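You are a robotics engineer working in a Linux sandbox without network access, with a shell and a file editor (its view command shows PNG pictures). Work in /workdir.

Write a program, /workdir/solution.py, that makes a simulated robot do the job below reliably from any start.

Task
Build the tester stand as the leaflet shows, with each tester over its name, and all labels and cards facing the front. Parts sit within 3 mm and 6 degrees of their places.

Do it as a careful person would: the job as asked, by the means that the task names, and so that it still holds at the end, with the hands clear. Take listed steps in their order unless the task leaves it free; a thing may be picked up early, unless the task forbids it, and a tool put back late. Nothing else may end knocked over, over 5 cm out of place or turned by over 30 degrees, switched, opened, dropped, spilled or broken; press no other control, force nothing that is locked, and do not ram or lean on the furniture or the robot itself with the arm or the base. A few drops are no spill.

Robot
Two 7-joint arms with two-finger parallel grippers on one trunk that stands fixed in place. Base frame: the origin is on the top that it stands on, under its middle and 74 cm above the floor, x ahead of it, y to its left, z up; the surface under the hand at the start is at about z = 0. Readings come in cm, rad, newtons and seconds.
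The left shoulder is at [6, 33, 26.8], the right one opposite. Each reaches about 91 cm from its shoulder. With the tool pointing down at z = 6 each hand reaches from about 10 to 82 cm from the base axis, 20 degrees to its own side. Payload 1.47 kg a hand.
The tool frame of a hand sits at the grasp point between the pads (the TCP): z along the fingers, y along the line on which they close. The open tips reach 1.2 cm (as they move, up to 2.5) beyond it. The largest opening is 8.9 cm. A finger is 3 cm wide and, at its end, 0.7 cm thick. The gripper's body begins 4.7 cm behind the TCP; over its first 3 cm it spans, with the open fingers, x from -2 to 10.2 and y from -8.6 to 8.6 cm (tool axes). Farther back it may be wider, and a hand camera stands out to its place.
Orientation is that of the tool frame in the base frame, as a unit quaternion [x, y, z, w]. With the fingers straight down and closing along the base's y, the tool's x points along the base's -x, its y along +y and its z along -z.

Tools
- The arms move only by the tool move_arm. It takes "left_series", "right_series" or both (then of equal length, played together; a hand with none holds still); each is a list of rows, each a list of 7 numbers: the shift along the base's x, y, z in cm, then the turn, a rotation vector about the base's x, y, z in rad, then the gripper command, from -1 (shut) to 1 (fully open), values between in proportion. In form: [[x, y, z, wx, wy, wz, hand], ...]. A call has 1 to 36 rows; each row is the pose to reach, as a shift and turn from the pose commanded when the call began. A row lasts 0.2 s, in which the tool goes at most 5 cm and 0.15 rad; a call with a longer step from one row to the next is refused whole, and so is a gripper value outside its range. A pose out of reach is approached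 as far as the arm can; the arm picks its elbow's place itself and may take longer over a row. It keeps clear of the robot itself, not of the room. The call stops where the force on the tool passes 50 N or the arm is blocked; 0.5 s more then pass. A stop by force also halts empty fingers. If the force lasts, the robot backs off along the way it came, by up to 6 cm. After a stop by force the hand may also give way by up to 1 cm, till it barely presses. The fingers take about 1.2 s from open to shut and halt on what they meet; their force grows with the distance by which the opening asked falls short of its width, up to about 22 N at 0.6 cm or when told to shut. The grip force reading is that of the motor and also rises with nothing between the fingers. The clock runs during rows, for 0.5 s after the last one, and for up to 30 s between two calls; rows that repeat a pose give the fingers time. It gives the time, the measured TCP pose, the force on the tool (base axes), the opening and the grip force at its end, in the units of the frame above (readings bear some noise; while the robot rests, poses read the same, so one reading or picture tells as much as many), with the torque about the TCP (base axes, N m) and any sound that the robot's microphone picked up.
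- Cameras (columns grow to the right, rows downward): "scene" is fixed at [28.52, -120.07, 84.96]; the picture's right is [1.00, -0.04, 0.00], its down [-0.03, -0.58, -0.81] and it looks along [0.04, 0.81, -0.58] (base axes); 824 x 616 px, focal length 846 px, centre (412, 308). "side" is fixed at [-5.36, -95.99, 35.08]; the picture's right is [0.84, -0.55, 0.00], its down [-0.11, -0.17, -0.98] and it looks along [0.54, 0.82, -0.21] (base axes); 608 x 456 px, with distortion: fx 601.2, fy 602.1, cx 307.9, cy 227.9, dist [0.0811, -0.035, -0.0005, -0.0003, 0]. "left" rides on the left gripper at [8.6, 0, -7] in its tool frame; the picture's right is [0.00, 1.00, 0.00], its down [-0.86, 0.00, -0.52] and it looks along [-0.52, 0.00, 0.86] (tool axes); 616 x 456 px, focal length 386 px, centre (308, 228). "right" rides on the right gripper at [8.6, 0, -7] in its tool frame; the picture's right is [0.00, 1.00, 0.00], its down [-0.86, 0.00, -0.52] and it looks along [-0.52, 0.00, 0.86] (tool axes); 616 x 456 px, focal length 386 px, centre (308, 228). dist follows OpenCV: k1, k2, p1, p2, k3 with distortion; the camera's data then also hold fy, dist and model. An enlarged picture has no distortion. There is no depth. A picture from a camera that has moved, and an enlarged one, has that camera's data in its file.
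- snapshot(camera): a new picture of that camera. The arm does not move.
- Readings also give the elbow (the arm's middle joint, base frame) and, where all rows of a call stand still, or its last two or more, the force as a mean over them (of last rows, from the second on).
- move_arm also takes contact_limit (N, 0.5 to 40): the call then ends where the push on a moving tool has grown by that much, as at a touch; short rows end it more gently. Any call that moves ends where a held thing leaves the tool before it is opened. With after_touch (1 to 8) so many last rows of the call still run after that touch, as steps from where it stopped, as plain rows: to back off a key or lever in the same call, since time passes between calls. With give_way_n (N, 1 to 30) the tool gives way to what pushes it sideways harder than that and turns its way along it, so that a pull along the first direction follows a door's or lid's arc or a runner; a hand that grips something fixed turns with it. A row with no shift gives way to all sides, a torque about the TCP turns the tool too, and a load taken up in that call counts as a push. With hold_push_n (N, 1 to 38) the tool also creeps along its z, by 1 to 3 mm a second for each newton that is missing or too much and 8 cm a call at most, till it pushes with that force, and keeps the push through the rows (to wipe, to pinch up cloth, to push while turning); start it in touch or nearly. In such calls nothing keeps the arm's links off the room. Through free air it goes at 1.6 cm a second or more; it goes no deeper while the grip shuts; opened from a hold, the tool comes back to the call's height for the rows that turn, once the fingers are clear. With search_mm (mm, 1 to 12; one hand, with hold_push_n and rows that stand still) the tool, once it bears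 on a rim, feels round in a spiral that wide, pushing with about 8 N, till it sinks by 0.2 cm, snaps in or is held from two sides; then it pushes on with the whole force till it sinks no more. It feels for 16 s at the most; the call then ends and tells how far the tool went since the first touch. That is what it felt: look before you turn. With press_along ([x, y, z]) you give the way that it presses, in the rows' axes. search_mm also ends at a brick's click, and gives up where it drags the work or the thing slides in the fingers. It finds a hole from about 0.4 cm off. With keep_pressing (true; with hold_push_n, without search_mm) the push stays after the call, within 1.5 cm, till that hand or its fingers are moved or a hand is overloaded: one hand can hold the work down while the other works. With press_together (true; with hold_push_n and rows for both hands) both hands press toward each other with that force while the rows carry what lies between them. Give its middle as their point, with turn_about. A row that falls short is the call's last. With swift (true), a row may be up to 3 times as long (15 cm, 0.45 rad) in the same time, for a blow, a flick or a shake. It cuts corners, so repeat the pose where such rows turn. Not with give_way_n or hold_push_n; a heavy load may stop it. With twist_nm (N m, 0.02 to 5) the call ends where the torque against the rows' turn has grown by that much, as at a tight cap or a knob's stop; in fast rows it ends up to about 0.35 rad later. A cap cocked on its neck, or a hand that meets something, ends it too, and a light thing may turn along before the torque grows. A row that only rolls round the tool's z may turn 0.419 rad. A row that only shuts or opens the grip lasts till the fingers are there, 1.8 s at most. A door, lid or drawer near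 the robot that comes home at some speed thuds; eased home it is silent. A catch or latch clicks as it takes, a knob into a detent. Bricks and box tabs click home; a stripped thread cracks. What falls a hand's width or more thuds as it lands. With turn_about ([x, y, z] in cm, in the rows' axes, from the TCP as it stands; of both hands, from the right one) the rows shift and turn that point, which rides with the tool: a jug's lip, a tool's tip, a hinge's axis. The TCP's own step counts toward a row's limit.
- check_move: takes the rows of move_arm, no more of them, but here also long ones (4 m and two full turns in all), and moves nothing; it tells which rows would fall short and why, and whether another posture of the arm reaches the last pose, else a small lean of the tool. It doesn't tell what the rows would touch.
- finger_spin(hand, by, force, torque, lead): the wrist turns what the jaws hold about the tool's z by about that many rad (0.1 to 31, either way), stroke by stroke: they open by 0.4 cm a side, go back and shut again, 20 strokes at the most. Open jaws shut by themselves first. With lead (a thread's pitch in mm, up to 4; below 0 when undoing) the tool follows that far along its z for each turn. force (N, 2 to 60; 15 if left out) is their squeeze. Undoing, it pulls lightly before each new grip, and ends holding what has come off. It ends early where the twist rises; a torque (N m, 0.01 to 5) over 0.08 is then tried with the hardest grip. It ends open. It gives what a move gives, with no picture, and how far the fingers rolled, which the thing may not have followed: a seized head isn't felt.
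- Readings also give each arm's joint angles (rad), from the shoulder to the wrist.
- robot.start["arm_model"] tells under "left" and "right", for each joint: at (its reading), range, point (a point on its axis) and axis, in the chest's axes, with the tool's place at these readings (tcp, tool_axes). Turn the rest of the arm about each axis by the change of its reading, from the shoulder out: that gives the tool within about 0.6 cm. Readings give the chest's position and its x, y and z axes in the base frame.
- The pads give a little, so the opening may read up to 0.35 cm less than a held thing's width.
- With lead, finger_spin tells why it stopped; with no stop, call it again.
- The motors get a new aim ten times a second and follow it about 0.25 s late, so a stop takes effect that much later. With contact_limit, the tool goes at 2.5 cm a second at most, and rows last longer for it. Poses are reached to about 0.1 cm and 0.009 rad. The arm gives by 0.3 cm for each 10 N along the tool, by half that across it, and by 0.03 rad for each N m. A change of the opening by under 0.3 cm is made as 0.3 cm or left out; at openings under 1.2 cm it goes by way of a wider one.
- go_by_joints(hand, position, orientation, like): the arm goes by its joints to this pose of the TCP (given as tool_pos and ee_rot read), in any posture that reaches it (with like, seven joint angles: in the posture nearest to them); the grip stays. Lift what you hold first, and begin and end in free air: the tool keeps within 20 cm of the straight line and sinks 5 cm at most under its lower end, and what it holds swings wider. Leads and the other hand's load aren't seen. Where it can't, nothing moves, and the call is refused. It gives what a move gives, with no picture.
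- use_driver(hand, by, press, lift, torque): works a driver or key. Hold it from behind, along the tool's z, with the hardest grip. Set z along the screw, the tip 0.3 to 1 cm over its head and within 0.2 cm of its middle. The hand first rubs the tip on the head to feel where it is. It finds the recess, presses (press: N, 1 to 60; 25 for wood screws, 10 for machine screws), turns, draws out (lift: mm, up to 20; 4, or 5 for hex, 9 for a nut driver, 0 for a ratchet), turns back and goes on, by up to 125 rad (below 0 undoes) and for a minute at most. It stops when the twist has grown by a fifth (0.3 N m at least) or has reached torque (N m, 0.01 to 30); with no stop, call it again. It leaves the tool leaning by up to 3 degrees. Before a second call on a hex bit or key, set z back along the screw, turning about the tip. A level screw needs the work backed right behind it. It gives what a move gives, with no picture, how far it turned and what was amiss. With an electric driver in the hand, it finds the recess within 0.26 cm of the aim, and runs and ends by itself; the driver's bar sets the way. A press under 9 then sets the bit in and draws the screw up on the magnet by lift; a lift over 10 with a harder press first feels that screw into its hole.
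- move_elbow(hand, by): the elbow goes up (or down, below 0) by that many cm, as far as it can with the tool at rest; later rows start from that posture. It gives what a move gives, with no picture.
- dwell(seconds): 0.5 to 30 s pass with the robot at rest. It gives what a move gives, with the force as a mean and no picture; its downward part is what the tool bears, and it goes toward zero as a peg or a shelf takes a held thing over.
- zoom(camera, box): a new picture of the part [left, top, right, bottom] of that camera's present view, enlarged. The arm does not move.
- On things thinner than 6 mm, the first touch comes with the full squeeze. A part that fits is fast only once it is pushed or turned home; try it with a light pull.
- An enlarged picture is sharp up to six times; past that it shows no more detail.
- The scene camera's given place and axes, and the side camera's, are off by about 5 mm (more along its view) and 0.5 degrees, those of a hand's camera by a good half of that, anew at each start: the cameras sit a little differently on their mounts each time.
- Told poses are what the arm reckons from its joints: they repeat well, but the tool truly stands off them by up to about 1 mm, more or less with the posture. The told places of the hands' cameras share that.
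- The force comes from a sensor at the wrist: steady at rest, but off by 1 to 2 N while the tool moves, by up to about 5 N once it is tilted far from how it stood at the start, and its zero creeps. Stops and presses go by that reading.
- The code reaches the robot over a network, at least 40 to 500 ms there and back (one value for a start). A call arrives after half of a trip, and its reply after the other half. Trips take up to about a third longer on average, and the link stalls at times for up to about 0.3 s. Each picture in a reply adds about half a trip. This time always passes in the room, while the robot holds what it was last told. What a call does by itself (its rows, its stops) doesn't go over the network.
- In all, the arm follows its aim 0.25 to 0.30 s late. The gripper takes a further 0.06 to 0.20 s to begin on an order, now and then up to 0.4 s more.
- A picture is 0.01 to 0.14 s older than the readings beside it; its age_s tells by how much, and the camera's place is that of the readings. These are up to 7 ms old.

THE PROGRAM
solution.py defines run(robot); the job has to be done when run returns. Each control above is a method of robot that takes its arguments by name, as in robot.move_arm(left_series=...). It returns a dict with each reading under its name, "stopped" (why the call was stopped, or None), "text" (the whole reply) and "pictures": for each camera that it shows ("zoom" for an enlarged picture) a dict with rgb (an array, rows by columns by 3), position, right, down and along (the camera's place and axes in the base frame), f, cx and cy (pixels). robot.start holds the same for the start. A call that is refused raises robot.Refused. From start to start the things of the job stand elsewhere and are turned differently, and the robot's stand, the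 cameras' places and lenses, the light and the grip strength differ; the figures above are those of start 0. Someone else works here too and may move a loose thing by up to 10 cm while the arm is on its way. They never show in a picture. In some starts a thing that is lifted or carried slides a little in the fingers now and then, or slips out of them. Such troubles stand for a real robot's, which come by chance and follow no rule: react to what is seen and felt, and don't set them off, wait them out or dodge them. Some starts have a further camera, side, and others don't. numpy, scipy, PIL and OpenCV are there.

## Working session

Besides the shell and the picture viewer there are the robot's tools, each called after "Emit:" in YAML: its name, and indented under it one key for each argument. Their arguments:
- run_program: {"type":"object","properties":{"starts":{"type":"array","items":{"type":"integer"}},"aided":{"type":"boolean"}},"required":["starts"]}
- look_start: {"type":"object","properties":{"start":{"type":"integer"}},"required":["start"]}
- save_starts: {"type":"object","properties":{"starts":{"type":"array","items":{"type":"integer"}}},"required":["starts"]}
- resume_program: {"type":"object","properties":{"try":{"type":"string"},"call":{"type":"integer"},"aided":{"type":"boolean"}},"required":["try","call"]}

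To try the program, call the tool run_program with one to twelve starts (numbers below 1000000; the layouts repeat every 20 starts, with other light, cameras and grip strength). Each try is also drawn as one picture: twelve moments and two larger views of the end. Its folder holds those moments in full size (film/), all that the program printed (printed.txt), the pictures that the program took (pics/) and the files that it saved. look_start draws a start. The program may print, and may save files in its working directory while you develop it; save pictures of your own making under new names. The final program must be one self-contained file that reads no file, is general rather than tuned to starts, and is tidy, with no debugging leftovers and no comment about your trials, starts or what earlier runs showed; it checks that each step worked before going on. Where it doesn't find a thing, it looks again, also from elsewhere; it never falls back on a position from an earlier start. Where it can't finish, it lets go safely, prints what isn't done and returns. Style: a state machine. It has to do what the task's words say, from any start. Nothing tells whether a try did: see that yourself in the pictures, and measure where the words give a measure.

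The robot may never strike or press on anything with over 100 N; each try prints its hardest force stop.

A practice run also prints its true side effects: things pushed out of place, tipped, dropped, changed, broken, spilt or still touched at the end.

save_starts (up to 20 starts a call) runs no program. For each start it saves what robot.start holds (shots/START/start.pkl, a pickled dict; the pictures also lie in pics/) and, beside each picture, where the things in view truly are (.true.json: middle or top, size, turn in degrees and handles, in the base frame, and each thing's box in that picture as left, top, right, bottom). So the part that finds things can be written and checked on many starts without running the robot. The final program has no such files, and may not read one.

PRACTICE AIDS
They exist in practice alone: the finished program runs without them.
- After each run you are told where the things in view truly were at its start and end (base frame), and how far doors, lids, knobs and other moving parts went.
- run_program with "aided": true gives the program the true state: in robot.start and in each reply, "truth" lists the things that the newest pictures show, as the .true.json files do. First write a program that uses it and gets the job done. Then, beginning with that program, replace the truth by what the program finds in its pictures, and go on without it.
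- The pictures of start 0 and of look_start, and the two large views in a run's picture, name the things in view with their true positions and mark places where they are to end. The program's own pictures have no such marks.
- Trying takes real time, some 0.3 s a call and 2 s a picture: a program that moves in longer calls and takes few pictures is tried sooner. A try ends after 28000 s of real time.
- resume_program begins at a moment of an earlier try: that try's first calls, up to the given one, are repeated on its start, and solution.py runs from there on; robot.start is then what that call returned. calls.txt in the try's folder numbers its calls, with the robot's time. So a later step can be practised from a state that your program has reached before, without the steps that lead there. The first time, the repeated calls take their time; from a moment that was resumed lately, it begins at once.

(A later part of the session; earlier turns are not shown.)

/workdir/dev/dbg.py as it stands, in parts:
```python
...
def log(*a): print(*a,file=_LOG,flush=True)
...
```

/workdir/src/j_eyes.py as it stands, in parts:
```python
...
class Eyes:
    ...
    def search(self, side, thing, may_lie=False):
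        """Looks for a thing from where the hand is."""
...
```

View /workdir/runs/014_start2/film.png

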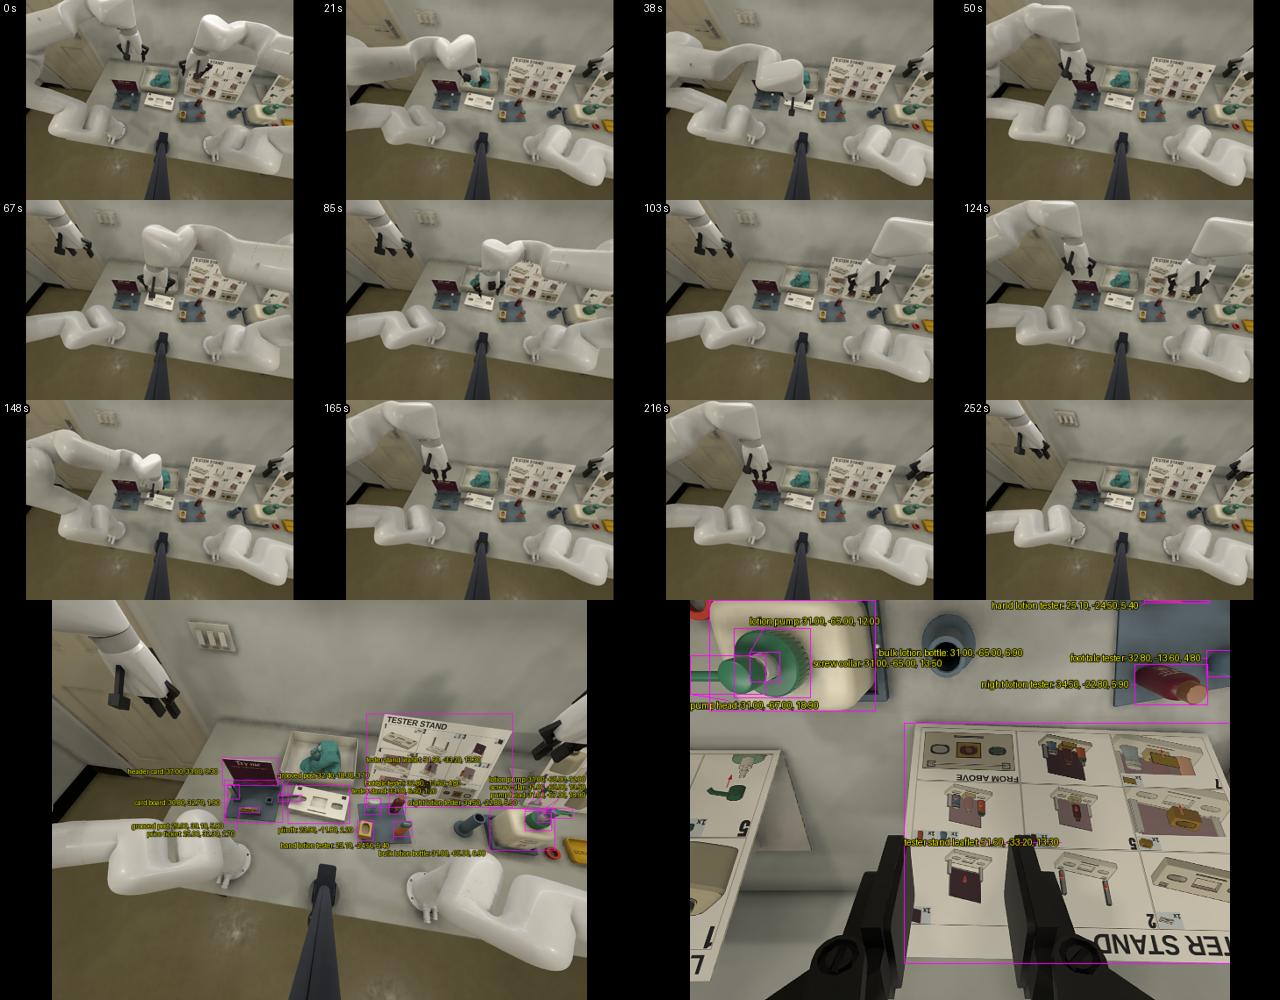

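```bash
cd /workdir && for s in 1 4 8 7 9; do echo "== $s"; grep -n "TROUBLE\|stopped\|plan \|held-nominal\|False \[" runs/014_start$s/log.txt | grep -v "stand  -> False\|stopped in row.*touch\|the push" | cut -c1-150 | awk '/held-nominal/{ if (match($0,/\[.*\]/)) { split(substr($0,RSTART+1,RLENGTH-2),a," "); m=0; for(i=1;i<=3;i++) if (a[i]>0.25||a[i]<-0.25) m=1; for(i=4;i<=6;i++) if (a[i]>3||a[i]<-3) m=1; if(!m) next } } {print}'; done
```

```text
== 1
23:  plan right cost 0.6 w 1.6 yaw 4>-6 lean -0 final
43:      #114 move_arm right [25.67, -14.79, 9.25] F [0.5, 0.0, 0.7] w 1.6 stopped in row 19 (right hand): the force on the tool changed by as much as
55:  plan left cost 0.1 w 1.6 yaw 4>-6 lean -0 final
75:      #168 move_arm left [27.9, 3.37, 9.23] F [0.3, 0.2, 0.8] w 1.6 stopped in row 20 (left hand): the force on the tool changed by as much as  
89:  plan left cost 0.2 w 0.3 yaw 94>83 lean -0 final
114:      #234 move_arm left [26.9, -5.69, 17.74] F [0.2, 0.0, 1.1] w 0.28 stopped in row 4 (left hand): the force on the tool changed by as much as w
126:  plan left cost 1.3 w 5.8 yaw -84>-7 lean 15 final
146:      #294 move_arm left [22.25, -5.12, 5.5] F [-0.2, -0.6, 0.3] w 5.8 stopped in row 16 (left hand): the force on the tool changed by as much as 
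164:  plan right cost 3.3 w 4.0 yaw 0>-7 lean 12 final
186:      #363 move_arm right [22.49, -5.16, 10.38] F [0.5, 0.1, 0.5] w 4.03 stopped in row 20 (right hand): the force on the tool changed by as much 
200:  plan right cost 4.4 w 2.6 yaw -140>45 lean -0 relay [ 31.   -28.43   0.66] y-135.0 t0.0
215:      #394 move_arm right [30.97, -28.39, 8.79] F [0.3, 0.0, 0.5] w 2.52 stopped in row 8 (right hand): the force on the tool changed by as much a
223:  plan left cost 1.1 w 4.1 yaw -44>-7 lean 45 final
243:      #447 move_arm left [21.21, -12.34, 9.8] F [-1.0, -1.0, 0.7] w 4.03 stopped in row 11 (left hand): the force on the tool changed by as much a
253:      #475 move_arm left [21.15, -12.33, 8.75] F [-1.3, -1.4, 1.9] w 4.03 stopped in row 21 (left hand): the force on the tool changed by as much 
273:  plan right cost 1.6 w 3.9 yaw -105>-7 lean 45 final
293:      #540 move_arm right [22.81, 2.02, 8.96] F [0.4, 0.3, 0.1] w 3.84 stopped in row 21 (right hand): the force on the tool changed by as much as
307:  plan left cost 2.8 w 0.2 yaw 94>83 lean 18 final
== 4
21:  plan left cost 0.1 w 1.6 yaw 0>12 lean -0 final
41:      #111 move_arm left [28.59, -11.05, 9.28] F [-0.3, -0.3, 0.5] w 1.6 stopped in row 22 (left hand): the force on the tool changed by as much as
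53:  plan right cost 0.8 w 1.6 yaw -0>12 lean -0 final
73:      #166 move_arm right [24.81, 6.86, 9.2] F [0.1, 0.0, 0.2] w 1.6 stopped in row 21 (right hand): the force on the tool changed by as much as 
87:  plan left cost 0.4 w 0.3 yaw 90>102 lean -0 final
112:      #231 move_arm left [26.68, -2.1, 17.72] F [-0.2, 0.1, 0.4] w 0.28 stopped in row 4 (left hand): the force on the tool changed by as much as 
124:  plan left cost 1.0 w 5.8 yaw -130>12 lean 15 final
144:      #293 move_arm left [22.05, -2.98, 5.52] F [-0.7, -0.4, 0.0] w 5.8 stopped in row 14 (left hand): the force on the tool changed by as much as
175:  plan right cost 2.8 w 4.0 yaw -4>0 lean -30 relay [ 13.45 -10.9    0.01] y-90.0 t0.0
190:      #350 move_arm right [13.8, -10.81, 6.95] F [0.4, 0.1, -0.2] w 4.05 stopped in row 8 (right hand): the force on the tool changed by as much a
201:  plan left cost 0.4 w 4.0 yaw -1>12 lean 15 final
215:  plan left cost 0.4 w 4.0 yaw -0>12 lean 15 final
229:  plan left cost 0.4 w 4.0 yaw -0>12 lean 15 final
243:  plan left cost 0.4 w 4.0 yaw -0>12 lean 15 final
265:      #469 move_arm left [22.19, -2.97, 10.29] F [-0.1, -0.6, 0.6] w 4.05 stopped in row 19 (left hand): the force on the tool changed by as much 
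279:  plan left cost 1.2 w 4.1 yaw -4>12 lean 45 final
299:      #527 move_arm left [23.28, -10.1, 8.61] F [-1.2, -0.6, 0.8] w 4.05 stopped in row 20 (left hand): the force on the tool changed by as much a
315:  plan right cost 4.1 w 3.9 yaw -4>0 lean -38 relay [ 29.81 -21.43   0.59] y-90.0 t0.0
330:      #564 move_arm right [30.18, -21.46, 8.85] F [0.8, 0.1, 0.3] w 3.84 stopped in row 8 (right hand): the force on the tool changed by as much a
338:  plan left cost 1.6 w 3.9 yaw -180>-168 lean -38 final
358:      #620 move_arm left [20.63, 4.1, 9.14] F [-0.8, -0.7, 0.8] w 3.84 stopped in row 20 (left hand): the force on the tool changed by as much as 
373:  plan left cost 3.3 w 0.2 yaw 90>102 lean 18 final
== 8
21:  plan left cost 0.2 w 1.6 yaw 1>1 lean -0 final
41:      #115 move_arm left [37.84, -0.85, 9.29] F [-0.6, 0.5, 0.5] w 1.6 stopped in row 20 (left hand): the force on the tool changed by as much as  
53:  plan left cost 2.6 w 1.4 yaw 91>-88 lean -45 final
75:      #172 move_arm left [37.33, 16.95, 9.06] F [1.4, -0.5, 1.3] w 1.41 stopped in row 21 (left hand): the force on the tool changed by as much as 
89:  plan left cost 0.2 w 0.3 yaw -89>-89 lean -0 final
114:      #241 move_arm left [37.61, 8.23, 17.87] F [-0.4, 0.5, 0.5] w 0.29 stopped in row 5 (left hand): the force on the tool changed by as much as 
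126:  plan left cost 1.0 w 5.8 yaw -24>2 lean 15 final
146:      #297 move_arm left [32.91, 8.21, 5.52] F [-0.6, 0.1, -0.3] w 5.79 stopped in row 15 (left hand): the force on the tool changed by as much as
160:  plan right cost 2.4 w 2.5 yaw -43>-90 lean -0 relay [22.76 13.91  0.09] y-90.0 t0.0
175:      #330 move_arm right [22.93, 13.89, 7.17] F [0.0, -0.4, 0.3] w 2.53 stopped in row 10 (right hand): the force on the tool changed by as much 
186:  plan right cost 0.4 w 4.0 yaw 1>2 lean 15 final
208:      #388 move_arm right [33.02, 8.22, 10.41] F [0.3, -0.3, 1.1] w 4.03 stopped in row 21 (right hand): the force on the tool changed by as much 
222:  plan left cost 1.1 w 4.1 yaw -1>1 lean 45 final
244:      #461 move_arm left [32.92, 0.9, 8.73] F [-1.8, -0.1, 0.1] w 4.03 stopped in row 21 (left hand): the force on the tool changed by as much as 
258:  plan right cost 1.0 w 3.9 yaw 168>1 lean 35 final
278:      #523 move_arm right [32.49, 15.38, 9.11] F [0.4, -0.5, 0.7] w 3.84 stopped in row 21 (right hand): the force on the tool changed by as much 
294:  plan right cost 2.6 w 0.2 yaw 91>92 lean 12 final
== 7
23:  plan right cost 0.0 w 1.6 yaw -0>11 lean -0 final
43:      #117 move_arm right [31.87, -5.55, 9.24] F [-0.4, -0.2, 0.1] w 1.6 stopped in row 20 (right hand): the force on the tool changed by as much a
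55:  plan left cost 1.4 w 1.6 yaw -0>11 lean -0 final
== 9
21:  plan left cost 1.3 w 1.6 yaw -3>-6 lean -0 final
```

```bash
cd /workdir && sed -n '/MAKE_PLAN/,$p' runs/014_start6/log.txt | grep -v "track\|strays" | cut -c1-170 | head -70
```

```text
#147 t=327 rt=1076 MAKE_PLAN right post
      #150 short left hand would fall short: row 3, 4, 5, 6, 7, 8, 9, 10, 11 (row 3: the arm would meet the robot's body; short by 1.3 cm and 0.105 rad; another postur
      #151 short left hand would fall short: row 2, 3, 4, 5, 6, 7 (row 2: the arm would meet the robot's body; short by 23.9 cm and 0.419 rad; another posture of the a
      #152 short left hand would fall short: row 6, 7, 8, 9, 10, 11, 12, 13, 14, 15, 16, 17, 18, 19, 20, 21, 22 (row 6: the arm would meet the robot's body; short by 0
      #153 short left hand would fall short: row 3, 4, 5, 6, 7, 8, 9, 10 (row 3: the arm would meet the robot's body; short by 2.7 cm and 0.192 rad; another posture of
      #154 short left hand would fall short: row 2, 3, 4, 5, 6, 7, 8 (row 2: the arm would meet the robot's body; short by 23.9 cm and 0.419 rad; another posture of th
      #155 short left hand would fall short: row 6, 7, 8, 9, 10, 11, 12, 13, 14, 15, 16 (row 6: the arm would meet the robot's body; short by 0.5 cm and 0.07 rad; anot
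      #156 short left hand would fall short: row 3, 4, 5, 6, 7, 8, 9, 10, 11 (row 3: the arm would meet the robot's body; short by 1.3 cm and 0.105 rad; another postur
      #157 short left hand would fall short: row 2, 3, 4, 5, 6, 7, 8, 9, 10 (row 2: the arm would meet the robot's body; short by 23.9 cm and 0.419 rad; another postur
      #158 short left hand would fall short: row 6, 7, 8, 9, 10, 11, 12, 13, 14, 15, 16 (row 6: the arm would meet the robot's body; short by 0.5 cm and 0.07 rad; anot
      #159 short left hand would fall short: row 2, 3, 4, 5, 6, 7, 8, 9 (row 2: the arm would meet the robot's body; short by 23.9 cm and 0.419 rad; another posture of
      #160 short left hand would fall short: row 6, 7, 8, 9, 10, 11, 12, 13, 14, 15, 16 (row 6: the arm would meet the robot's body; short by 0.5 cm and 0.07 rad; anot
      #161 short left hand would fall short: row 3, 4, 5, 6, 7, 8, 9, 10, 11 (row 3: the arm would meet the robot's body; short by 1.3 cm and 0.105 rad; another postur
      #162 short left hand would fall short: row 3, 4, 5, 6, 7, 8 (row 3: the arm would meet the robot's body; short by 1.9 cm and 0.087 rad; another posture of the ar
      #163 short left hand would fall short: row 3, 4, 5, 6, 7, 8, 9, 10 (row 3: the arm would meet the robot's body; short by 2.7 cm and 0.192 rad; another posture of
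      #164 short left hand would fall short: row 3, 4, 5, 6, 7, 8, 9 (row 3: the arm would meet the robot's body; short by 1.9 cm and 0.087 rad; another posture of the
      #165 short left hand would fall short: row 3, 4, 5, 6, 7, 8, 9 (row 3: the arm would meet the robot's body; short by 1.9 cm and 0.087 rad; another posture of the
      #166 short left hand would fall short: row 2, 3, 4, 5, 6, 7, 8 (row 2: the arm would meet the robot's body; short by 7.2 cm and 0.209 rad; another posture of the
      #167 short left hand would fall short: row 5, 6, 7, 8, 9, 10, 11, 12, 13 (row 5: the arm would meet the robot's body; short by 6.4 cm and 0.733 rad; another post
      #168 short left hand would fall short: row 2, 3, 4, 5, 6, 7, 8, 9, 10, 11, 12, 13, 14, 15 (row 2: the arm would meet the robot's body; short by 23.9 cm and 0.419
      #169 short left hand would fall short: row 6, 7, 8, 9, 10, 11, 12, 13, 14 (row 6: the arm would meet the robot's body; short by 0.5 cm and 0.07 rad; another post
      #170 short left hand would fall short: row 3, 4, 5, 6, 7, 8, 9 (row 3: the arm would meet the robot's body; short by 1.9 cm and 0.087 rad; another posture of the
      #171 short left hand would fall short: row 3, 4, 5, 6, 7, 8, 9 (row 3: the arm would meet the robot's body; short by 1.9 cm and 0.087 rad; another posture of the
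      #172 short left hand would fall short: row 3, 4, 5, 6, 7, 8, 9, 10, 11 (row 3: the arm would meet the robot's body; short by 1.9 cm and 0.087 rad; another postur
      #173 short left hand would fall short: row 3, 4, 5, 6, 7, 8, 9, 10 (row 3: the arm would meet the robot's body; short by 2.7 cm and 0.192 rad; another posture of
      #174 short left hand would fall short: row 2, 3, 4, 5, 6, 7 (row 2: the arm would meet the robot's body; short by 7.2 cm and 0.209 rad; another posture of the ar
      #175 short left hand would fall short: row 5, 6, 7, 8, 9, 10, 11, 12, 13 (row 5: the arm would meet the robot's body; short by 6.4 cm and 0.733 rad; another post
      #176 short left hand would fall short: row 3, 4, 5, 6, 7, 8, 9 (row 3: the arm would meet the robot's body; short by 2.7 cm and 0.192 rad; another posture of the
      #177 short left hand would fall short: row 3, 4, 5, 6, 7 (row 3: the arm would meet the robot's body; short by 16.5 cm and 0.681 rad; another posture of the arm 
      #178 short left hand would fall short: row 2, 3, 4, 5, 6, 7, 9, 10 (row 2: the arm would meet the robot's body; short by 7.2 cm and 0.209 rad; another posture of
      #179 short left hand would fall short: row 2, 3, 4, 5, 6, 7, 8, 9, 10, 11 (row 2: the arm would meet the robot's body; short by 7.2 cm and 0.209 rad; another pos
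      #180 short left hand would fall short: row 5, 6, 7, 8, 9, 10, 11 (row 5: the arm would meet the robot's body; short by 6.4 cm and 0.733 rad; another posture of t
      #181 short left hand would fall short: row 5, 6, 7, 8, 9, 10, 11, 12, 13, 14, 15, 16, 17, 18 (row 5: the arm would meet the robot's body; short by 6.4 cm and 0.7
      #182 short left hand would fall short: row 2, 3, 4, 5, 6, 7, 8, 9, 10 (row 2: the arm would meet the robot's body; short by 7.2 cm and 0.209 rad; another posture
      #183 short left hand would fall short: row 5, 6, 7, 8, 9, 10, 11, 12, 13, 14, 15, 16, 17, 18, 19 (row 5: the arm would meet the robot's body; short by 6.4 cm and
      #184 short left hand would fall short: row 3, 4, 5, 6, 7 (row 3: the arm would meet the robot's body; short by 16.5 cm and 0.681 rad; another posture of the arm 
      #185 short left hand would fall short: row 3, 4, 5, 6, 7, 8 (row 3: the arm would meet the robot's body; short by 16.5 cm and 0.681 rad; another posture of the a
      #186 short left hand would fall short: row 3, 4, 5, 6, 7, 8, 9, 10 (row 3: the arm would meet the robot's body; short by 2.7 cm and 0.192 rad; another posture of
      #187 short left hand would fall short: row 3, 4, 5, 6, 7 (row 3: the arm would meet the robot's body; short by 16.5 cm and 0.681 rad; another posture of the arm 
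      #188 short left hand would fall short: row 3, 4, 5, 6, 7, 8 (row 3: the arm would meet the robot's body; short by 16.5 cm and 0.681 rad; another posture of the a
      #189 short left hand would fall short: row 2, 3, 4, 5, 6, 7, 8, 9 (row 2: the arm would meet the robot's body; short by 23.9 cm and 0.419 rad; another posture of
      #190 short left hand would fall short: row 2, 3, 4, 5, 6, 7, 8, 9, 10, 11 (row 2: the arm would meet the robot's body; short by 23.9 cm and 0.419 rad; another po
      #191 short left hand would fall short: row 6, 7, 8, 9, 10, 11, 12, 13, 14, 15, 16 (row 6: the arm would meet the robot's body; short by 0.5 cm and 0.07 rad; anot
      #192 short left hand would fall short: row 6, 7, 8, 9, 10, 11, 12, 13, 14, 15, 16, 17, 18, 19, 20, 21, 22, 23, 24, 25 (row 6: the arm would meet the robot's body
      #193 short left hand would fall short: row 3, 4, 5, 6, 7, 8, 9, 10 (row 3: the arm would meet the robot's body; short by 2.7 cm and 0.192 rad; another posture of
      #194 short left hand would fall short: row 3, 4, 5, 6, 7, 8, 9, 10, 17, 18 (row 3: the arm would meet the robot's body; short by 2.7 cm and 0.192 rad; another po
      #195 short left hand would fall short: row 2, 3, 4, 5, 6, 7 (row 2: the arm would meet the robot's body; short by 23.9 cm and 0.419 rad; another posture of the a
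      #196 short left hand would fall short: row 6, 7, 8, 9, 10, 11, 12, 13, 14 (row 6: the arm would meet the robot's body; short by 0.5 cm and 0.07 rad; another post
      #197 short left hand would fall short: row 3, 4, 5, 6, 7, 8, 9, 10, 11, 12, 13, 14, 15 (row 3: the arm would meet the robot's body; short by 1.3 cm and 0.105 rad
      #198 short left hand would fall short: row 2, 3, 4, 5, 6, 7, 8, 9, 10 (row 2: the arm would meet the robot's body; short by 23.9 cm and 0.419 rad; no clear postu
      #199 short left hand would fall short: row 2, 3, 4, 5, 6, 7, 8, 9, 10, 11, 12 (row 2: the arm would meet the robot's body; short by 23.9 cm and 0.419 rad; no cle
      #200 short left hand would fall short: row 6, 7, 8, 9, 10, 11, 12, 13, 14, 15, 16, 17, 18, 19 (row 6: the arm would meet the robot's body; short by 0.5 cm and 0.
  TROUBLE no hand can take the right post
#200 t=339 rt=1203 RECOVER right post
#200 t=339 rt=1203 CHOOSE right post
#200 t=339 rt=1203 LOCATE right post
      #212 short left hand would fall short: row 1, 2 (row 1: the arm would meet the robot's body; short by 4.1 cm and 0.244 rad; another posture of the arm reaches th
      #213 short left hand would fall short: row 1, 2 (row 1: the arm would meet the robot's body; short by 6.9 cm and 0.401 rad; another posture of the arm reaches th
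#218 t=415 rt=1241 MAKE_PLAN right post
      #219 short left hand would fall short: row 1, 2, 3, 4, 5, 6, 7 (row 1: the arm would meet the robot's body; short by 5.0 cm and 0.611 rad; another posture of the
      #220 short left hand would fall short: row 1, 2 (row 1: the arm would meet the robot's body; short by 19.6 cm and 0.384 rad; another posture of the arm reaches t
      #222 go_by_joints left [33.95, 47.9, 40.02] F [0.3, 0.1, 0.1] w 8.88  
  plan right cost 0.0 w 1.6 yaw 1>-7 lean -0 final
#223 t=428 rt=1247 APPROACH right post
#228 t=437 rt=1252 TAKE right post
      #230 move_arm right [20.98, 19.91, 9.8] F [0.2, 0.4, -0.1] w 3.39  
  width 1.60 held-nominal [-0.08  0.02  0.01 -0.24 -0.18  0.2 ]
#233 t=450 rt=1258 LIFT right post
      #234 move_arm right [21.0, 19.93, 13.34] F [-0.4, 0.1, -0.9] w 1.6  
    #235 check_load right post right -> True [21.05 19.89  4.28] y-89.3 t0.5 err [ 0.09 -0.13 -0.02] dyaw 0.7 sup [1.0]
```

```bash
cd /workdir && cat > dev/lg.py <<'E'
"""lg.py run from to [pattern]: compact log between call numbers"""
import sys,re
run,a,b=sys.argv[1],int(sys.argv[2]),int(sys.argv[3]); skip=sys.argv[4] if len(sys.argv)>4 else None
n=0; last=None; cnt=0
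for l in open('/workdir/runs/'+run+'/log.txt'):
    m=re.match(r'\s*#(\d+)',l)
    if m: n=int(m.group(1))
    if not a<=n<=b or (skip and re.search(skip,l)): continue
    l=l.strip().replace('the force on the tool changed by as much as','touch').replace('stopped in ','')
    l=re.sub(r' +',' ',l)
    if ' short ' in l[:14]:
        cnt+=1
        if cnt>2: continue
        l=re.sub(r'(row \d+)(, \d+)+',r'\1..',l).replace('hand would fall short: ','')
    else:
        if cnt>2: print('   (%d shorts)'%cnt)
        cnt=0
    print(l[:165])
E
python3 dev/lg.py 014_start6 0 150 "track|strays"; awk '$1>60 && $1<150' runs/014_start6/arm.txt | cut -c1-150 | tail -22
```

```text
#0 t=0 rt=0 SURVEY
#18 calibrate stand left -> True [18.95 0.84 0. ] y-96.8 t0.0 err [0.05 0.04 0. ] dyaw 0.2 sup [0.94, 0.93, 0.98, 0.93]
#116 calibrate stand right -> True [18.93 0.74 0. ] y-96.8 t0.0 err [ 0.03 -0.06 0. ] dyaw 0.2 sup [0.99, 0.94, 0.96, 0.83]
mounts [array([-0.09, -0.01, -0.28, 0.3 , 0.07, 0.21]), array([ 0.02, 0.17, -0.09, 0.22, -0.18, 0.41])]
#128 t=258 rt=1029 CHOOSE
#128 t=258 rt=1029 LOCATE right post
#147 t=327 rt=1076 MAKE_PLAN right post
#150 short left row 3.. (row 3: the arm would meet the robot's body; short by 1.3 cm and 0.105 rad; another postur
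66 move_arm left [14.6, 17.42, 33.36] yaw 60 q [ 32 -63  13 142  12 100 -79] elbow [-14.6, 44.71, 44.81] easy -44
72 move_arm left [15.54, 34.81, 31.72] yaw -138 q [-37 -73   7 147   8 113   9] elbow [-14.79, 16.6, 40.3] easy 39
73 move_arm left [15.85, 41.57, 31.03] yaw -75 q [-66 -67   5 147  11 107  43] elbow [-3.6, 10.08, 43.2] easy 65
79 move_arm left [20.31, 32.63, 33.33] yaw 122 q [  4 -70  -3 146   0 102 -55] elbow [-19.6, 35.08, 41.8] easy -48
80 move_arm left [23.7, 25.96, 35.02] yaw -0 q [  58  -50  -24  131   -8  107 -138] elbow [-2.6, 50.3, 49.38] easy -148
87 move_arm left [23.62, -0.01, 35.04] yaw 0 q [  68  -14  -12  111   10   91 -124] elbow [6.29, 35.3, 56.51] easy -111
94 move_arm left [21.82, -21.68, 34.5] yaw 135 q [ 55  -1  24 109 -21  48  45] elbow [6.59, 28.4, 56.2] easy 52
100 move_arm left [30.31, 27.44, 38.4] yaw -66 q [ 22 -38  -2 123  -7 100 134] elbow [-6.82, 38.39, 53.1] easy 148
101 move_arm left [33.89, 47.89, 40.03] yaw -0 q [  0 -32 -19 116 -10  94 163] elbow [-5.09, 34.81, 54.41] easy 167
103 move_arm right [8.39, 0.77, 33.43] yaw -0 q [  59  -30   21  125   10   83 -104] elbow [-0.9, -40.79, 54.7] easy -79
106 move_arm right [18.09, 0.89, 26.64] yaw 0 q [  55  -17    7  128   15   77 -124] elbow [3.29, -35.81, 56.3] easy -104
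109 move_arm right [16.83, 8.1, 26.54] yaw -75 q [ 45 -12  28 122   5  68 -34] elbow [3.3, -32.2, 56.4] easy -14
112 move_arm right [5.86, 4.24, 27.27] yaw -15 q [ 59 -21  32 127   1  74 -76] elbow [0.39, -36.9, 55.79] easy -53
115 move_arm right [15.28, -5.49, 26.55] yaw 60 q [  74  -37   -2  143   -1   74 -167] elbow [2.51, -46.1, 53.3] easy -154
118 move_arm right [24.51, -24.1, 35.07] yaw 0 q [  49  -44  -19  130   -4  105 -144] elbow [-3.68, -46.8, 51.29] easy -146
130 move_arm left [19.95, 27.98, 36.98] yaw -165 q [ 56 -66 -12 136 -12 109  61] elbow [-7.11, 54.01, 43.42] easy 50
131 move_arm left [6.03, 8.1, 33.93] yaw 30 q [127 -50 -21 135 -16  93 -39] elbow [18.99, 47.41, 49.4] easy -45
132 move_arm left [3.5, 4.48, 33.35] yaw 0 q [138 -45 -28 132 -19  90 -62] elbow [20.49, 42.9, 50.91] easy -69
142 move_arm left [8.66, -4.66, 33.35] yaw 60 q [125 -24 -31 119 -12  82 -22] elbow [12.72, 37.79, 55.4] easy -19
149 move_arm right [33.99, -47.86, 40.05] yaw -0 q [  57  -56  -42  112  -36  111 -164] elbow [-3.08, -53.42, 46.5] easy 167
```

```bash
cd /workdir && python3 dev/lg.py 014_start6 18 147 | cut -c1-130 | head -90; python3 dev/lg.py 014_start6 200 430 | grep -v "short\|move_arm" | cut -c1-130 | tail -42
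```

```text
#18 calibrate stand left -> True [18.95 0.84 0. ] y-96.8 t0.0 err [0.05 0.04 0. ] dyaw 0.2 sup [0.94, 0.93, 0.98, 0.93]
#22 track card board left -> False [20.5 26.5 0. ] y-90.0 t0.0 err [-1. 0. 0.] dyaw 0.0 sup [0.5]
#26 track card board left -> False [21. 26.5 0. ] y-87.0 t0.0 err [-0.5 0. -0. ] dyaw 3.0 sup [0.33]
#27 track card board left -> False [20.5 30. 0. ] y-93.0 t0.0 err [-1. 3.5 0. ] dyaw -3.0 sup [0.22]
#28 track card board left -> False [19.5 27. 0. ] y-108.0 t0.0 err [-2. 0.5 0. ] dyaw -18.0 sup [0.22]
#34 track card board left -> False [20.5 26.5 0. ] y-90.0 t0.0 err [-1. 0. 0.] dyaw 0.0 sup [0.28]
#35 track card board left -> False [24. 26. 0.] y-75.0 t0.0 err [ 2.5 -0.5 0. ] dyaw 15.0 sup [0.24]
#41 track card board left -> True [19.86 26.48 -0.11] y-90.2 t0.1 err [-1.64 -0.02 -0.11] dyaw -0.2 sup [0.66]
#43 track right post left -> True [13.96 4.49 2.4 ] y-6.6 t0.2 err [ -7.06 -15.51 1.6 ] dyaw 83.4 sup [0.68]
#45 track left post left -> True [13.27 2.9 0. ] y172.1 t2.6 err [ -7.57 -17.27 -0.8 ] dyaw -97.9 sup [0.88]
#47 track header card left -> False [26.08 26.46 0.69] y-90.2 t0.1 err [-1.61 -0.03 -0.11] dyaw -0.2 sup [0.16]
#51 track header card left -> False [26.08 26.46 0.69] y-90.2 t0.1 err [-1.61 -0.03 -0.11] dyaw -0.2 sup [0.19]
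#52 track header card left -> False [23.15 0.33 2.4 ] y-96.8 t0.0 err [ -4.55 -26.16 1.6 ] dyaw -6.8 sup [0.16]
#53 track header card left -> False [47.9 34.99 0.15] y-2.7 t90.0 err [19.8 0. -9.15] dyaw 87.3 sup [0.22]
#54 track header card left -> False [26.08 26.46 0.69] y-90.2 t0.1 err [-1.61 -0.03 -0.11] dyaw -0.2 sup [0.18]
#55 track header card left -> True [22.53 -0.22 2.75] y178.8 t92.0 err [ -5.02 -18.22 -6.85] dyaw -91.2 sup [0.65]
#57 track price ticket left -> False [14.58 1.36 1.2 ] y-96.8 t0.0 err [ -1.12 -25.14 0.4 ] dyaw -6.8 sup [0.01]
#61 track price ticket left -> False [14.58 1.36 1.2 ] y-96.8 t0.0 err [ -1.12 -25.14 0.4 ] dyaw -6.8 sup [0.01]
#62 track price ticket left -> False [14.58 1.36 1.2 ] y-96.8 t0.0 err [ -1.12 -25.14 0.4 ] dyaw -6.8 sup [0.01]
#63 track price ticket left -> False [35.88 11.23 0.1 ] y-98.2 t90.0 err [ 18.3 -15. -2.6] dyaw -8.2 sup [0.25]
#64 track price ticket left -> True [35.23 22.86 -0.32] y90.2 t87.8 err [21.43 -3.64 -2.95] dyaw -179.8 sup [0.66]
#68 track price ticket left -> False [32.63 15.15 0.1 ] y100.7 t90.0 err [ 18.8 -11. -2.6] dyaw -169.3 sup [0.28]
#69 track price ticket left -> False [36.38 6.23 0.1 ] y-98.2 t90.0 err [ 18.8 -20. -2.6] dyaw -8.2 sup [0.2]
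#70 track price ticket left -> False [36.4 2.56 0.1 ] y-88.1 t90.0 err [ 18.8 -24. -2.6] dyaw 1.9 sup [0.21]
#75 track price ticket left -> False [45.4 15.56 0.1 ] y-88.1 t90.0 err [ 27.8 -11. -2.6] dyaw 1.9 sup [0.32]
#76 track price ticket left -> False [ 44.61 -36.99 0.1 ] y-57.9 t90.0 err [ 27.3 -64.5 -2.6] dyaw 32.1 sup [0.33]
#77 track price ticket left -> False [ 44.76 -44.79 0.1 ] y-67.9 t90.0 err [ 27.3 -72. -2.6] dyaw 22.1 sup [0.28]
#82 track price ticket left -> True [14.61 1.57 1.23] y-96.6 t0.5 err [ -1.11 -24.92 0.43] dyaw -6.6 sup [0.74]
#83 track price ticket left -> True [14.55 1.34 1.2 ] y-96.4 t0.0 err [ -1.15 -25.16 0.4 ] dyaw -6.4 sup [0.67]
#84 track price ticket left -> False [38.54 15.1 0.1 ] y-178.7 t90.0 err [22.8 -9.5 -2.6] dyaw -88.7 sup [0.38]
#85 track price ticket left -> False [34.88 8.73 0.1 ] y-98.2 t90.0 err [ 17.3 -17.5 -2.6] dyaw -8.2 sup [0.29]
#89 track price ticket left -> True [14.75 1.27 1.2 ] y-96.9 t0.2 err [ -0.95 -25.23 0.4 ] dyaw -6.9 sup [0.96]
#90 track price ticket left -> True [14.75 1.27 1.2 ] y-96.9 t0.2 err [ -0.95 -25.24 0.4 ] dyaw -6.9 sup [0.95]
#91 track price ticket left -> False [38.5 22.4 0.1] y0.0 t90.0 err [22.8 -6. -2.6] dyaw 90.0 sup [0.23]
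#92 track price ticket left -> False [34.88 -7.77 0.1 ] y-98.2 t90.0 err [ 17.3 -34. -2.6] dyaw -8.2 sup [0.16]
#96 track price ticket left -> False [14.58 1.36 1.2 ] y-96.8 t0.0 err [ -1.12 -25.14 0.4 ] dyaw -6.8 sup [0.18]
#97 track price ticket left -> False [ 19.54 -14.4 0.1 ] y-178.7 t90.0 err [ 3.8 -39. -2.6] dyaw -88.7 sup [0.28]
#98 track price ticket left -> True [ 42.27 -27.47 0.01] y-89.5 t88.7 err [ 24.67 -53.99 -2.65] dyaw 0.5 sup [0.66]
#104 track stand right -> True [18.8 0.92 -0. ] y-96.4 t0.1 err [-0.1 0.13 -0. ] dyaw 0.6 sup [0.93]
#116 calibrate stand right -> True [18.93 0.74 0. ] y-96.8 t0.0 err [ 0.03 -0.06 0. ] dyaw 0.2 sup [0.99, 0.94, 0.96, 0.83]
#120 track tester board right -> True [ 21.45 -23.49 0.05] y-90.1 t0.1 err [-0.05 0.01 0.05] dyaw -0.1 sup [0.91]
#122 track plinth right -> True [ 19.86 -19.39 0.64] y148.2 t0.0 err [-0.04 0.01 0.04] dyaw -179.8 sup [0.99]
#124 track night lotion right -> True [ 26.25 -28.31 0.61] y90.3 t0.0 err [-0.05 -0.01 0.01] dyaw -179.7 sup [0.97]
#126 track foot talc right -> True [ 26.28 -19. 0.64] y90.5 t0.1 err [-0.02 -0. 0.07] dyaw -179.5 sup [1.0]
#128 track hand lotion right -> True [ 16.65 -28.28 0.62] y90.9 t0.2 err [-0.06 0.01 0.08] dyaw -179.1 sup [1.0]
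mounts [array([-0.09, -0.01, -0.28, 0.3 , 0.07, 0.21]), array([ 0.02, 0.17, -0.09, 0.22, -0.18, 0.41])]
#128 t=258 rt=1029 CHOOSE
#128 t=258 rt=1029 LOCATE right post
#133 track right post left -> False [13.96 4.49 2.4 ] y-6.6 t0.2 err [ -7.06 -15.51 1.6 ] dyaw 83.4 sup [0.19]
#135 track right post left -> False [ 44. -25.5 0. ] y60.0 t0.0 err [ 23. -45.5 -0.8] dyaw 150.0 sup [0.0]
#136 track right post left -> False [40.5 34. 0. ] y120.0 t0.0 err [19.5 1. -0.8] dyaw -150.0 sup [0.0]
#137 track right post left -> False [35. 30.5 0. ] y30.0 t0.0 err [14. -2.5 -0.8] dyaw 120.0 sup [0.0]
#138 track right post left -> False [ 48.22 -28.18 0.7 ] y-122.4 t90.0 err [ 23. -45.5 -5.1] dyaw -32.4 sup [0.0]
#139 track right post left -> False [50.29 40.07 0.7 ] y-59.0 t90.0 err [25. 4.5 -5.1] dyaw 31.0 sup [0.0]
#140 track right post left -> False [43.12 35.83 0.8 ] y-145.5 t90.0 err [18. 0. -5.] dyaw -55.5 sup [0.0]
#143 track right post left -> False [13.96 4.49 2.4 ] y-6.6 t0.2 err [ -7.06 -15.51 1.6 ] dyaw 83.4 sup [0.15]
#145 track right post left -> False [45.5 10. 0. ] y30.0 t0.0 err [ 24.5 -10. -0.8] dyaw 120.0 sup [0.0]
#146 track right post left -> False [43.5 9. 0. ] y30.0 t0.0 err [ 22.5 -11. -0.8] dyaw 120.0 sup [0.0]
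#147 track right post left -> True [11.16 41.01 -0. ] y172.2 t0.0 err [-9.84 8.01 -0.8 ] dyaw -97.8 sup [0.78]
#147 t=327 rt=1076 MAKE_PLAN right post
#361 t=700 rt=1415 APPROACH left post
#365 strays [] {'stand': 1.0, 'tester ': 1.0, 'left po': 0.96, 'header ': 0.79, 'plinth': 0.99, 'night l': 1.0, 'foot ta': 0.98, '
#366 track left post right -> True [21.99 -8.8 0.52] y83.0 t0.2 err [-0.13 -0.1 0.12] dyaw -180.0 sup [1.0]
#369 track left post right -> True [21.84 -8.81 0.49] y83.0 t0.9 err [-0.18 -0.1 0.09] dyaw 180.0 sup [0.98]
#369 t=711 rt=1421 CHOOSE left post
#369 t=711 rt=1421 LOCATE left post
#372 track left post right -> True [21.79 -8.81 0.42] y83.0 t1.3 err [-0.2 -0.11 0.02] dyaw -180.0 sup [0.97]
#372 t=715 rt=1423 MAKE_PLAN left post
plan right cost 0.3 w 1.6 yaw 173>-7 lean -0 final
#373 t=715 rt=1424 APPROACH left post
#378 strays [] {'stand': 1.0, 'card bo': 0.0, 'tester ': 1.0, 'right p': 1.0, 'header ': 0.1, 'plinth': 1.0, 'foot ta': 0.99, 'han
#379 track left post right -> False [21.79 -8.81 0.42] y83.0 t1.3 err [-0.2 -0.11 0.02] dyaw -180.0 sup [0.0]
#383 track left post right -> True [20.82 -8.78 2.34] y88.2 t0.1 err [-1.29 -0.08 1.94] dyaw -174.8 sup [0.86]
#383 t=737 rt=1435 CHOOSE left post
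#383 t=737 rt=1435 LOCATE left post
#386 track left post right -> True [20.78 -8.81 2.34] y88.2 t0.1 err [-1.33 -0.11 1.94] dyaw -174.8 sup [0.83]
#386 t=741 rt=1437 MAKE_PLAN left post
plan right cost 0.4 w 1.6 yaw 178>-7 lean -0 final
#387 t=741 rt=1438 APPROACH left post
#392 strays [] {'stand': 1.0, 'tester ': 1.0, 'right p': 0.96, 'left po': 0.49, 'header ': 0.09, 'plinth': 1.0, 'foot ta': 0.98, '
#393 track left post right -> True [20.7 -9.74 2.4 ] y83.0 t6.0 err [-1.45 -0.52 1.97] dyaw 180.0 sup [0.73]
#397 track left post right -> True [20.81 -8.84 2.15] y88.8 t0.1 err [-1.28 -0.13 1.75] dyaw -174.2 sup [0.84]
#397 t=762 rt=1448 CHOOSE left post
#397 t=762 rt=1448 LOCATE left post
#400 track left post right -> True [20.72 -8.82 2.37] y88.8 t0.1 err [-1.38 -0.11 1.97] dyaw -174.2 sup [0.84]
#400 t=765 rt=1450 MAKE_PLAN left post
plan right cost 0.4 w 1.6 yaw 179>-7 lean -0 final
#401 t=765 rt=1451 APPROACH left post
#406 strays [] {'stand': 1.0, 'tester ': 1.0, 'right p': 0.97, 'left po': 0.44, 'header ': 0.11, 'plinth': 1.0, 'foot ta': 0.98, '
#407 track left post right -> True [20.76 -9.77 2.51] y83.2 t6.7 err [-1.39 -0.5 2.08] dyaw -179.8 sup [0.73]
#411 track left post right -> True [20.97 -8.8 2.14] y88.3 t0.7 err [-1.19 -0.12 1.73] dyaw -174.7 sup [0.87]
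#411 t=787 rt=1460 CHOOSE left post
#411 t=787 rt=1460 LOCATE left post
#414 track left post right -> True [20.86 -8.81 1.61] y85.8 t2.2 err [-1.04 -0.11 1.2 ] dyaw -177.2 sup [0.88]
#414 t=790 rt=1462 MAKE_PLAN left post
plan right cost 0.4 w 1.6 yaw 176>-7 lean -0 final
#415 t=790 rt=1464 APPROACH left post
#420 strays [] {'stand': 1.0, 'tester ': 1.0, 'right p': 0.95, 'left po': 0.36, 'header ': 0.09, 'plinth': 1.0, 'foot ta': 0.98, '
#421 track left post right -> True [21.49 -8.63 0.93] y82.6 t2.6 err [-0.38 0.04 0.53] dyaw 179.6 sup [0.78]
#425 track left post right -> True [21.69 -8.82 0.71] y82.7 t3.4 err [-0.11 -0.13 0.3 ] dyaw 179.7 sup [0.78]
#425 t=811 rt=1473 CHOOSE left post
#425 t=811 rt=1473 FINISH left post
```

```bash
cd /workdir && python3 dev/lg.py 014_start4 305 425 "move_arm" | cut -c1-150; echo; python3 dev/lg.py 014_start8 122 140 | cut -c1-170
```

```text
#305 short right row 1.. (row 1: the arm would meet the robot's body; short by 13.0 cm and 0.454 rad; another posture of the arm reaches
#306 short right row 10 (row 10: joint 3, 7 at its end (1 is at the shoulder); short by 2.7 cm and 3.229 rad; another posture of the arm r
   (4 shorts)
#313 track night lotion right -> True [ 29.39 -31.75 0.63] y86.1 t0.0 err [-0.01 -0.05 0.03] dyaw -179.9 sup [1.0]
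#317 track night lotion right -> True [ 29.39 -31.65 0.56] y86.3 t0.0 err [-0.01 0.05 -0.04] dyaw -179.7 sup [0.99]
#317 ink night lotion 0.228
#317 t=506 rt=1107 MAKE_PLAN night lotion
#321 short left row 4.. (row 4: the arm is stretched; short by 5.5 cm and 0.017 rad; another posture of the arm reaches the last pose)
#322 short left row 4.. (row 4: the arm is stretched; short by 6.2 cm and 0.017 rad; another posture of the arm reaches the last pose)
   (11 shorts)
plan right cost 2.8 w 4.0 yaw -4>0 lean -30 relay [ 13.45 -10.9 0.01] y-90.0 t0.0
#332 t=520 rt=1132 APPROACH night lotion
#339 strays [] {'stand': 0.8, 'tester ': 1.0, 'night l': 0.96, 'foot ta': 0.94, 'hand lo': 1.0}
#340 track night lotion right -> True [ 29.38 -31.73 0.65] y-93.9 t0.2 err [-0.01 -0.03 0.05] dyaw 0.1 sup [0.98]
#340 t=549 rt=1140 TAKE night lotion
#343 track night lotion right -> True [ 29.39 -31.73 0.69] y-94.0 t0.1 err [ 0. -0.03 0.09] dyaw 0.0 sup [0.99]
width 4.05 held-nominal [-0.01 0.01 -0.04 0.02 -0.17 0.06]
#344 t=560 rt=1144 LIFT night lotion
#346 check_load night lotion right -> True [ 29.37 -31.79 3.22] y-93.8 t0.2 err [ 0.06 -0.1 0.12] dyaw 0.2 sup [0.98]
weight 0.8
#346 t=562 rt=1145 CARRY night lotion
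#348 t=567 rt=1147 SET_DOWN night lotion
#352 t=577 rt=1151 CHOOSE night lotion
#352 t=577 rt=1151 LOCATE night lotion
#355 track night lotion right -> True [ 13.46 -10.76 0.01] y-89.8 t0.1 err [0.06 0.03 0.01] dyaw 0.2 sup [0.98]
#358 track night lotion right -> True [ 13.44 -10.73 0. ] y-90.5 t0.1 err [0.04 0.06 0. ] dyaw -0.5 sup [0.99]
#358 ink night lotion 0.256
#358 t=584 rt=1156 MAKE_PLAN night lotion
#359 short right row 1.. (row 1: the arm would meet the robot's body; short by 9.0 cm and 0.105 rad; another posture of the arm reache
#360 short right row 3.. (row 3: the arm would meet the robot's body; short by 5.1 cm and 0.611 rad; another posture of th
#362 go_by_joints right [34.0, -47.85, 39.95] F [0.6, -0.4, -0.4] w 5.04
plan left cost 0.4 w 4.0 yaw -1>12 lean 15 final
#363 t=594 rt=1164 APPROACH night lotion
#367 strays ['tester board'] {'stand': 1.0, 'card bo': 0.48, 'tester ': 0.34, 'right p': 0.98, 'left po': 0.88, 'header ': 1.0, 'plinth': 0.98, 'night
#368 track night lotion left -> True [ 13.28 -10.71 -0.04] y-90.1 t0.2 err [-0.12 0.07 -0.04] dyaw -0.1 sup [1.0]
#371 track tester board right -> True [ 24.91 -26.62 0.03] y-93.8 t0.1 err [ 0.01 -0.02 0.03] dyaw 0.2 sup [0.99]
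#371 t=606 rt=1171 CHOOSE night lotion
#371 t=606 rt=1171 LOCATE night lotion
#377 track night lotion right -> True [ 13.47 -10.77 0.02] y-90.2 t0.1 err [0.08 0.02 0.02] dyaw -0.2 sup [0.98]
#381 track night lotion right -> True [ 13.41 -10.74 0.04] y-90.2 t0.2 err [0.01 0.05 0.04] dyaw -0.2 sup [1.0]
#381 ink night lotion 0.253
#381 t=623 rt=1178 MAKE_PLAN night lotion
#382 short right row 1.. (row 1: the arm would meet the robot's body; short by 7.0 cm and 0.087 rad; another posture of the arm reache
#383 short right row 3.. (row 3: the arm would meet the robot's body; short by 4.6 cm and 0.559 rad; another posture of th
#385 go_by_joints right [33.97, -47.88, 39.98] F [0.6, -0.1, -0.7] w 5.04
plan left cost 0.4 w 4.0 yaw -0>12 lean 15 final
#386 t=630 rt=1185 APPROACH night lotion
#390 strays ['tester board'] {'stand': 1.0, 'card bo': 0.58, 'tester ': 0.34, 'right p': 1.0, 'left po': 0.92, 'header ': 1.0, 'plinth': 0.99, 'night 
#391 track night lotion left -> True [ 13.28 -10.71 -0.02] y-90.4 t0.2 err [-0.12 0.07 -0.02] dyaw -0.4 sup [1.0]
#394 track tester board right -> True [ 24.92 -26.63 -0. ] y-93.9 t0.1 err [ 0.02 -0.03 -0. ] dyaw 0.1 sup [1.0]
#394 t=641 rt=1191 CHOOSE night lotion
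#394 t=641 rt=1191 LOCATE night lotion
#400 track night lotion right -> True [ 13.48 -10.77 0.03] y-90.1 t0.2 err [0.08 0.01 0.03] dyaw -0.1 sup [0.98]
#404 track night lotion right -> True [ 13.42 -10.74 0.04] y-90.2 t0.2 err [0.02 0.05 0.04] dyaw -0.2 sup [0.99]
#404 ink night lotion 0.254
#404 t=658 rt=1198 MAKE_PLAN night lotion
#405 short right row 1.. (row 1: the arm would meet the robot's body; short by 7.0 cm and 0.087 rad; another posture of the arm reache
#406 short right row 3.. (row 3: the arm would meet the robot's body; short by 4.7 cm and 0.576 rad; another posture of th
#408 go_by_joints right [33.97, -47.89, 39.96] F [0.3, -0.3, -0.5] w 5.04
plan left cost 0.4 w 4.0 yaw -0>12 lean 15 final
#409 t=665 rt=1205 APPROACH night lotion
#413 strays ['tester board'] {'stand': 1.0, 'card bo': 0.5, 'tester ': 0.34, 'right p': 0.97, 'left po': 0.92, 'header ': 1.0, 'plinth': 1.0, 'night l
#414 track night lotion left -> True [ 13.27 -10.72 -0.02] y-90.2 t0.2 err [-0.13 0.06 -0.02] dyaw -0.2 sup [0.98]
#417 track tester board right -> True [ 24.95 -26.61 -0.01] y-93.9 t0.1 err [ 0.05 -0.01 -0.01] dyaw 0.1 sup [1.0]
#417 t=678 rt=1213 CHOOSE night lotion
#417 t=678 rt=1213 LOCATE night lotion
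#423 track night lotion right -> True [ 13.46 -10.77 0.02] y-90.1 t0.1 err [0.06 0.02 0.02] dyaw -0.1 sup [0.99]

#128 track left post left -> True [30.15 37.67 0.68] y-89.0 t0.2 err [ 0.06 -0.02 -0.12] dyaw -1.0 sup [0.92]
#128 t=193 rt=903 MAKE_PLAN left post
plan left cost 2.6 w 1.4 yaw 91>-88 lean -45 final
#129 t=193 rt=905 APPROACH left post
#135 strays [] {'stand': 1.0, 'card bo': 0.97, 'left po': 1.0, 'header ': 0.98, 'price t': 0.95}
#136 track left post left -> True [30.14 37.73 0.67] y-89.0 t0.2 err [ 0.05 0.04 -0.13] dyaw -1.0 sup [0.95]
#136 t=209 rt=913 TAKE left post
#138 move_arm left [30.13, 38.35, 9.48] F [-1.5, 1.2, -0.8] w 3.2
#139 track left post left -> True [30.13 37.73 0.69] y-88.6 t0.1 err [ 0.03 0.05 -0.11] dyaw -0.6 sup [0.78]
width 1.41 held-nominal [ 0.05 -0.05 0.04 0.42 0.43 -0.15]
#140 t=222 rt=919 LIFT left post
```

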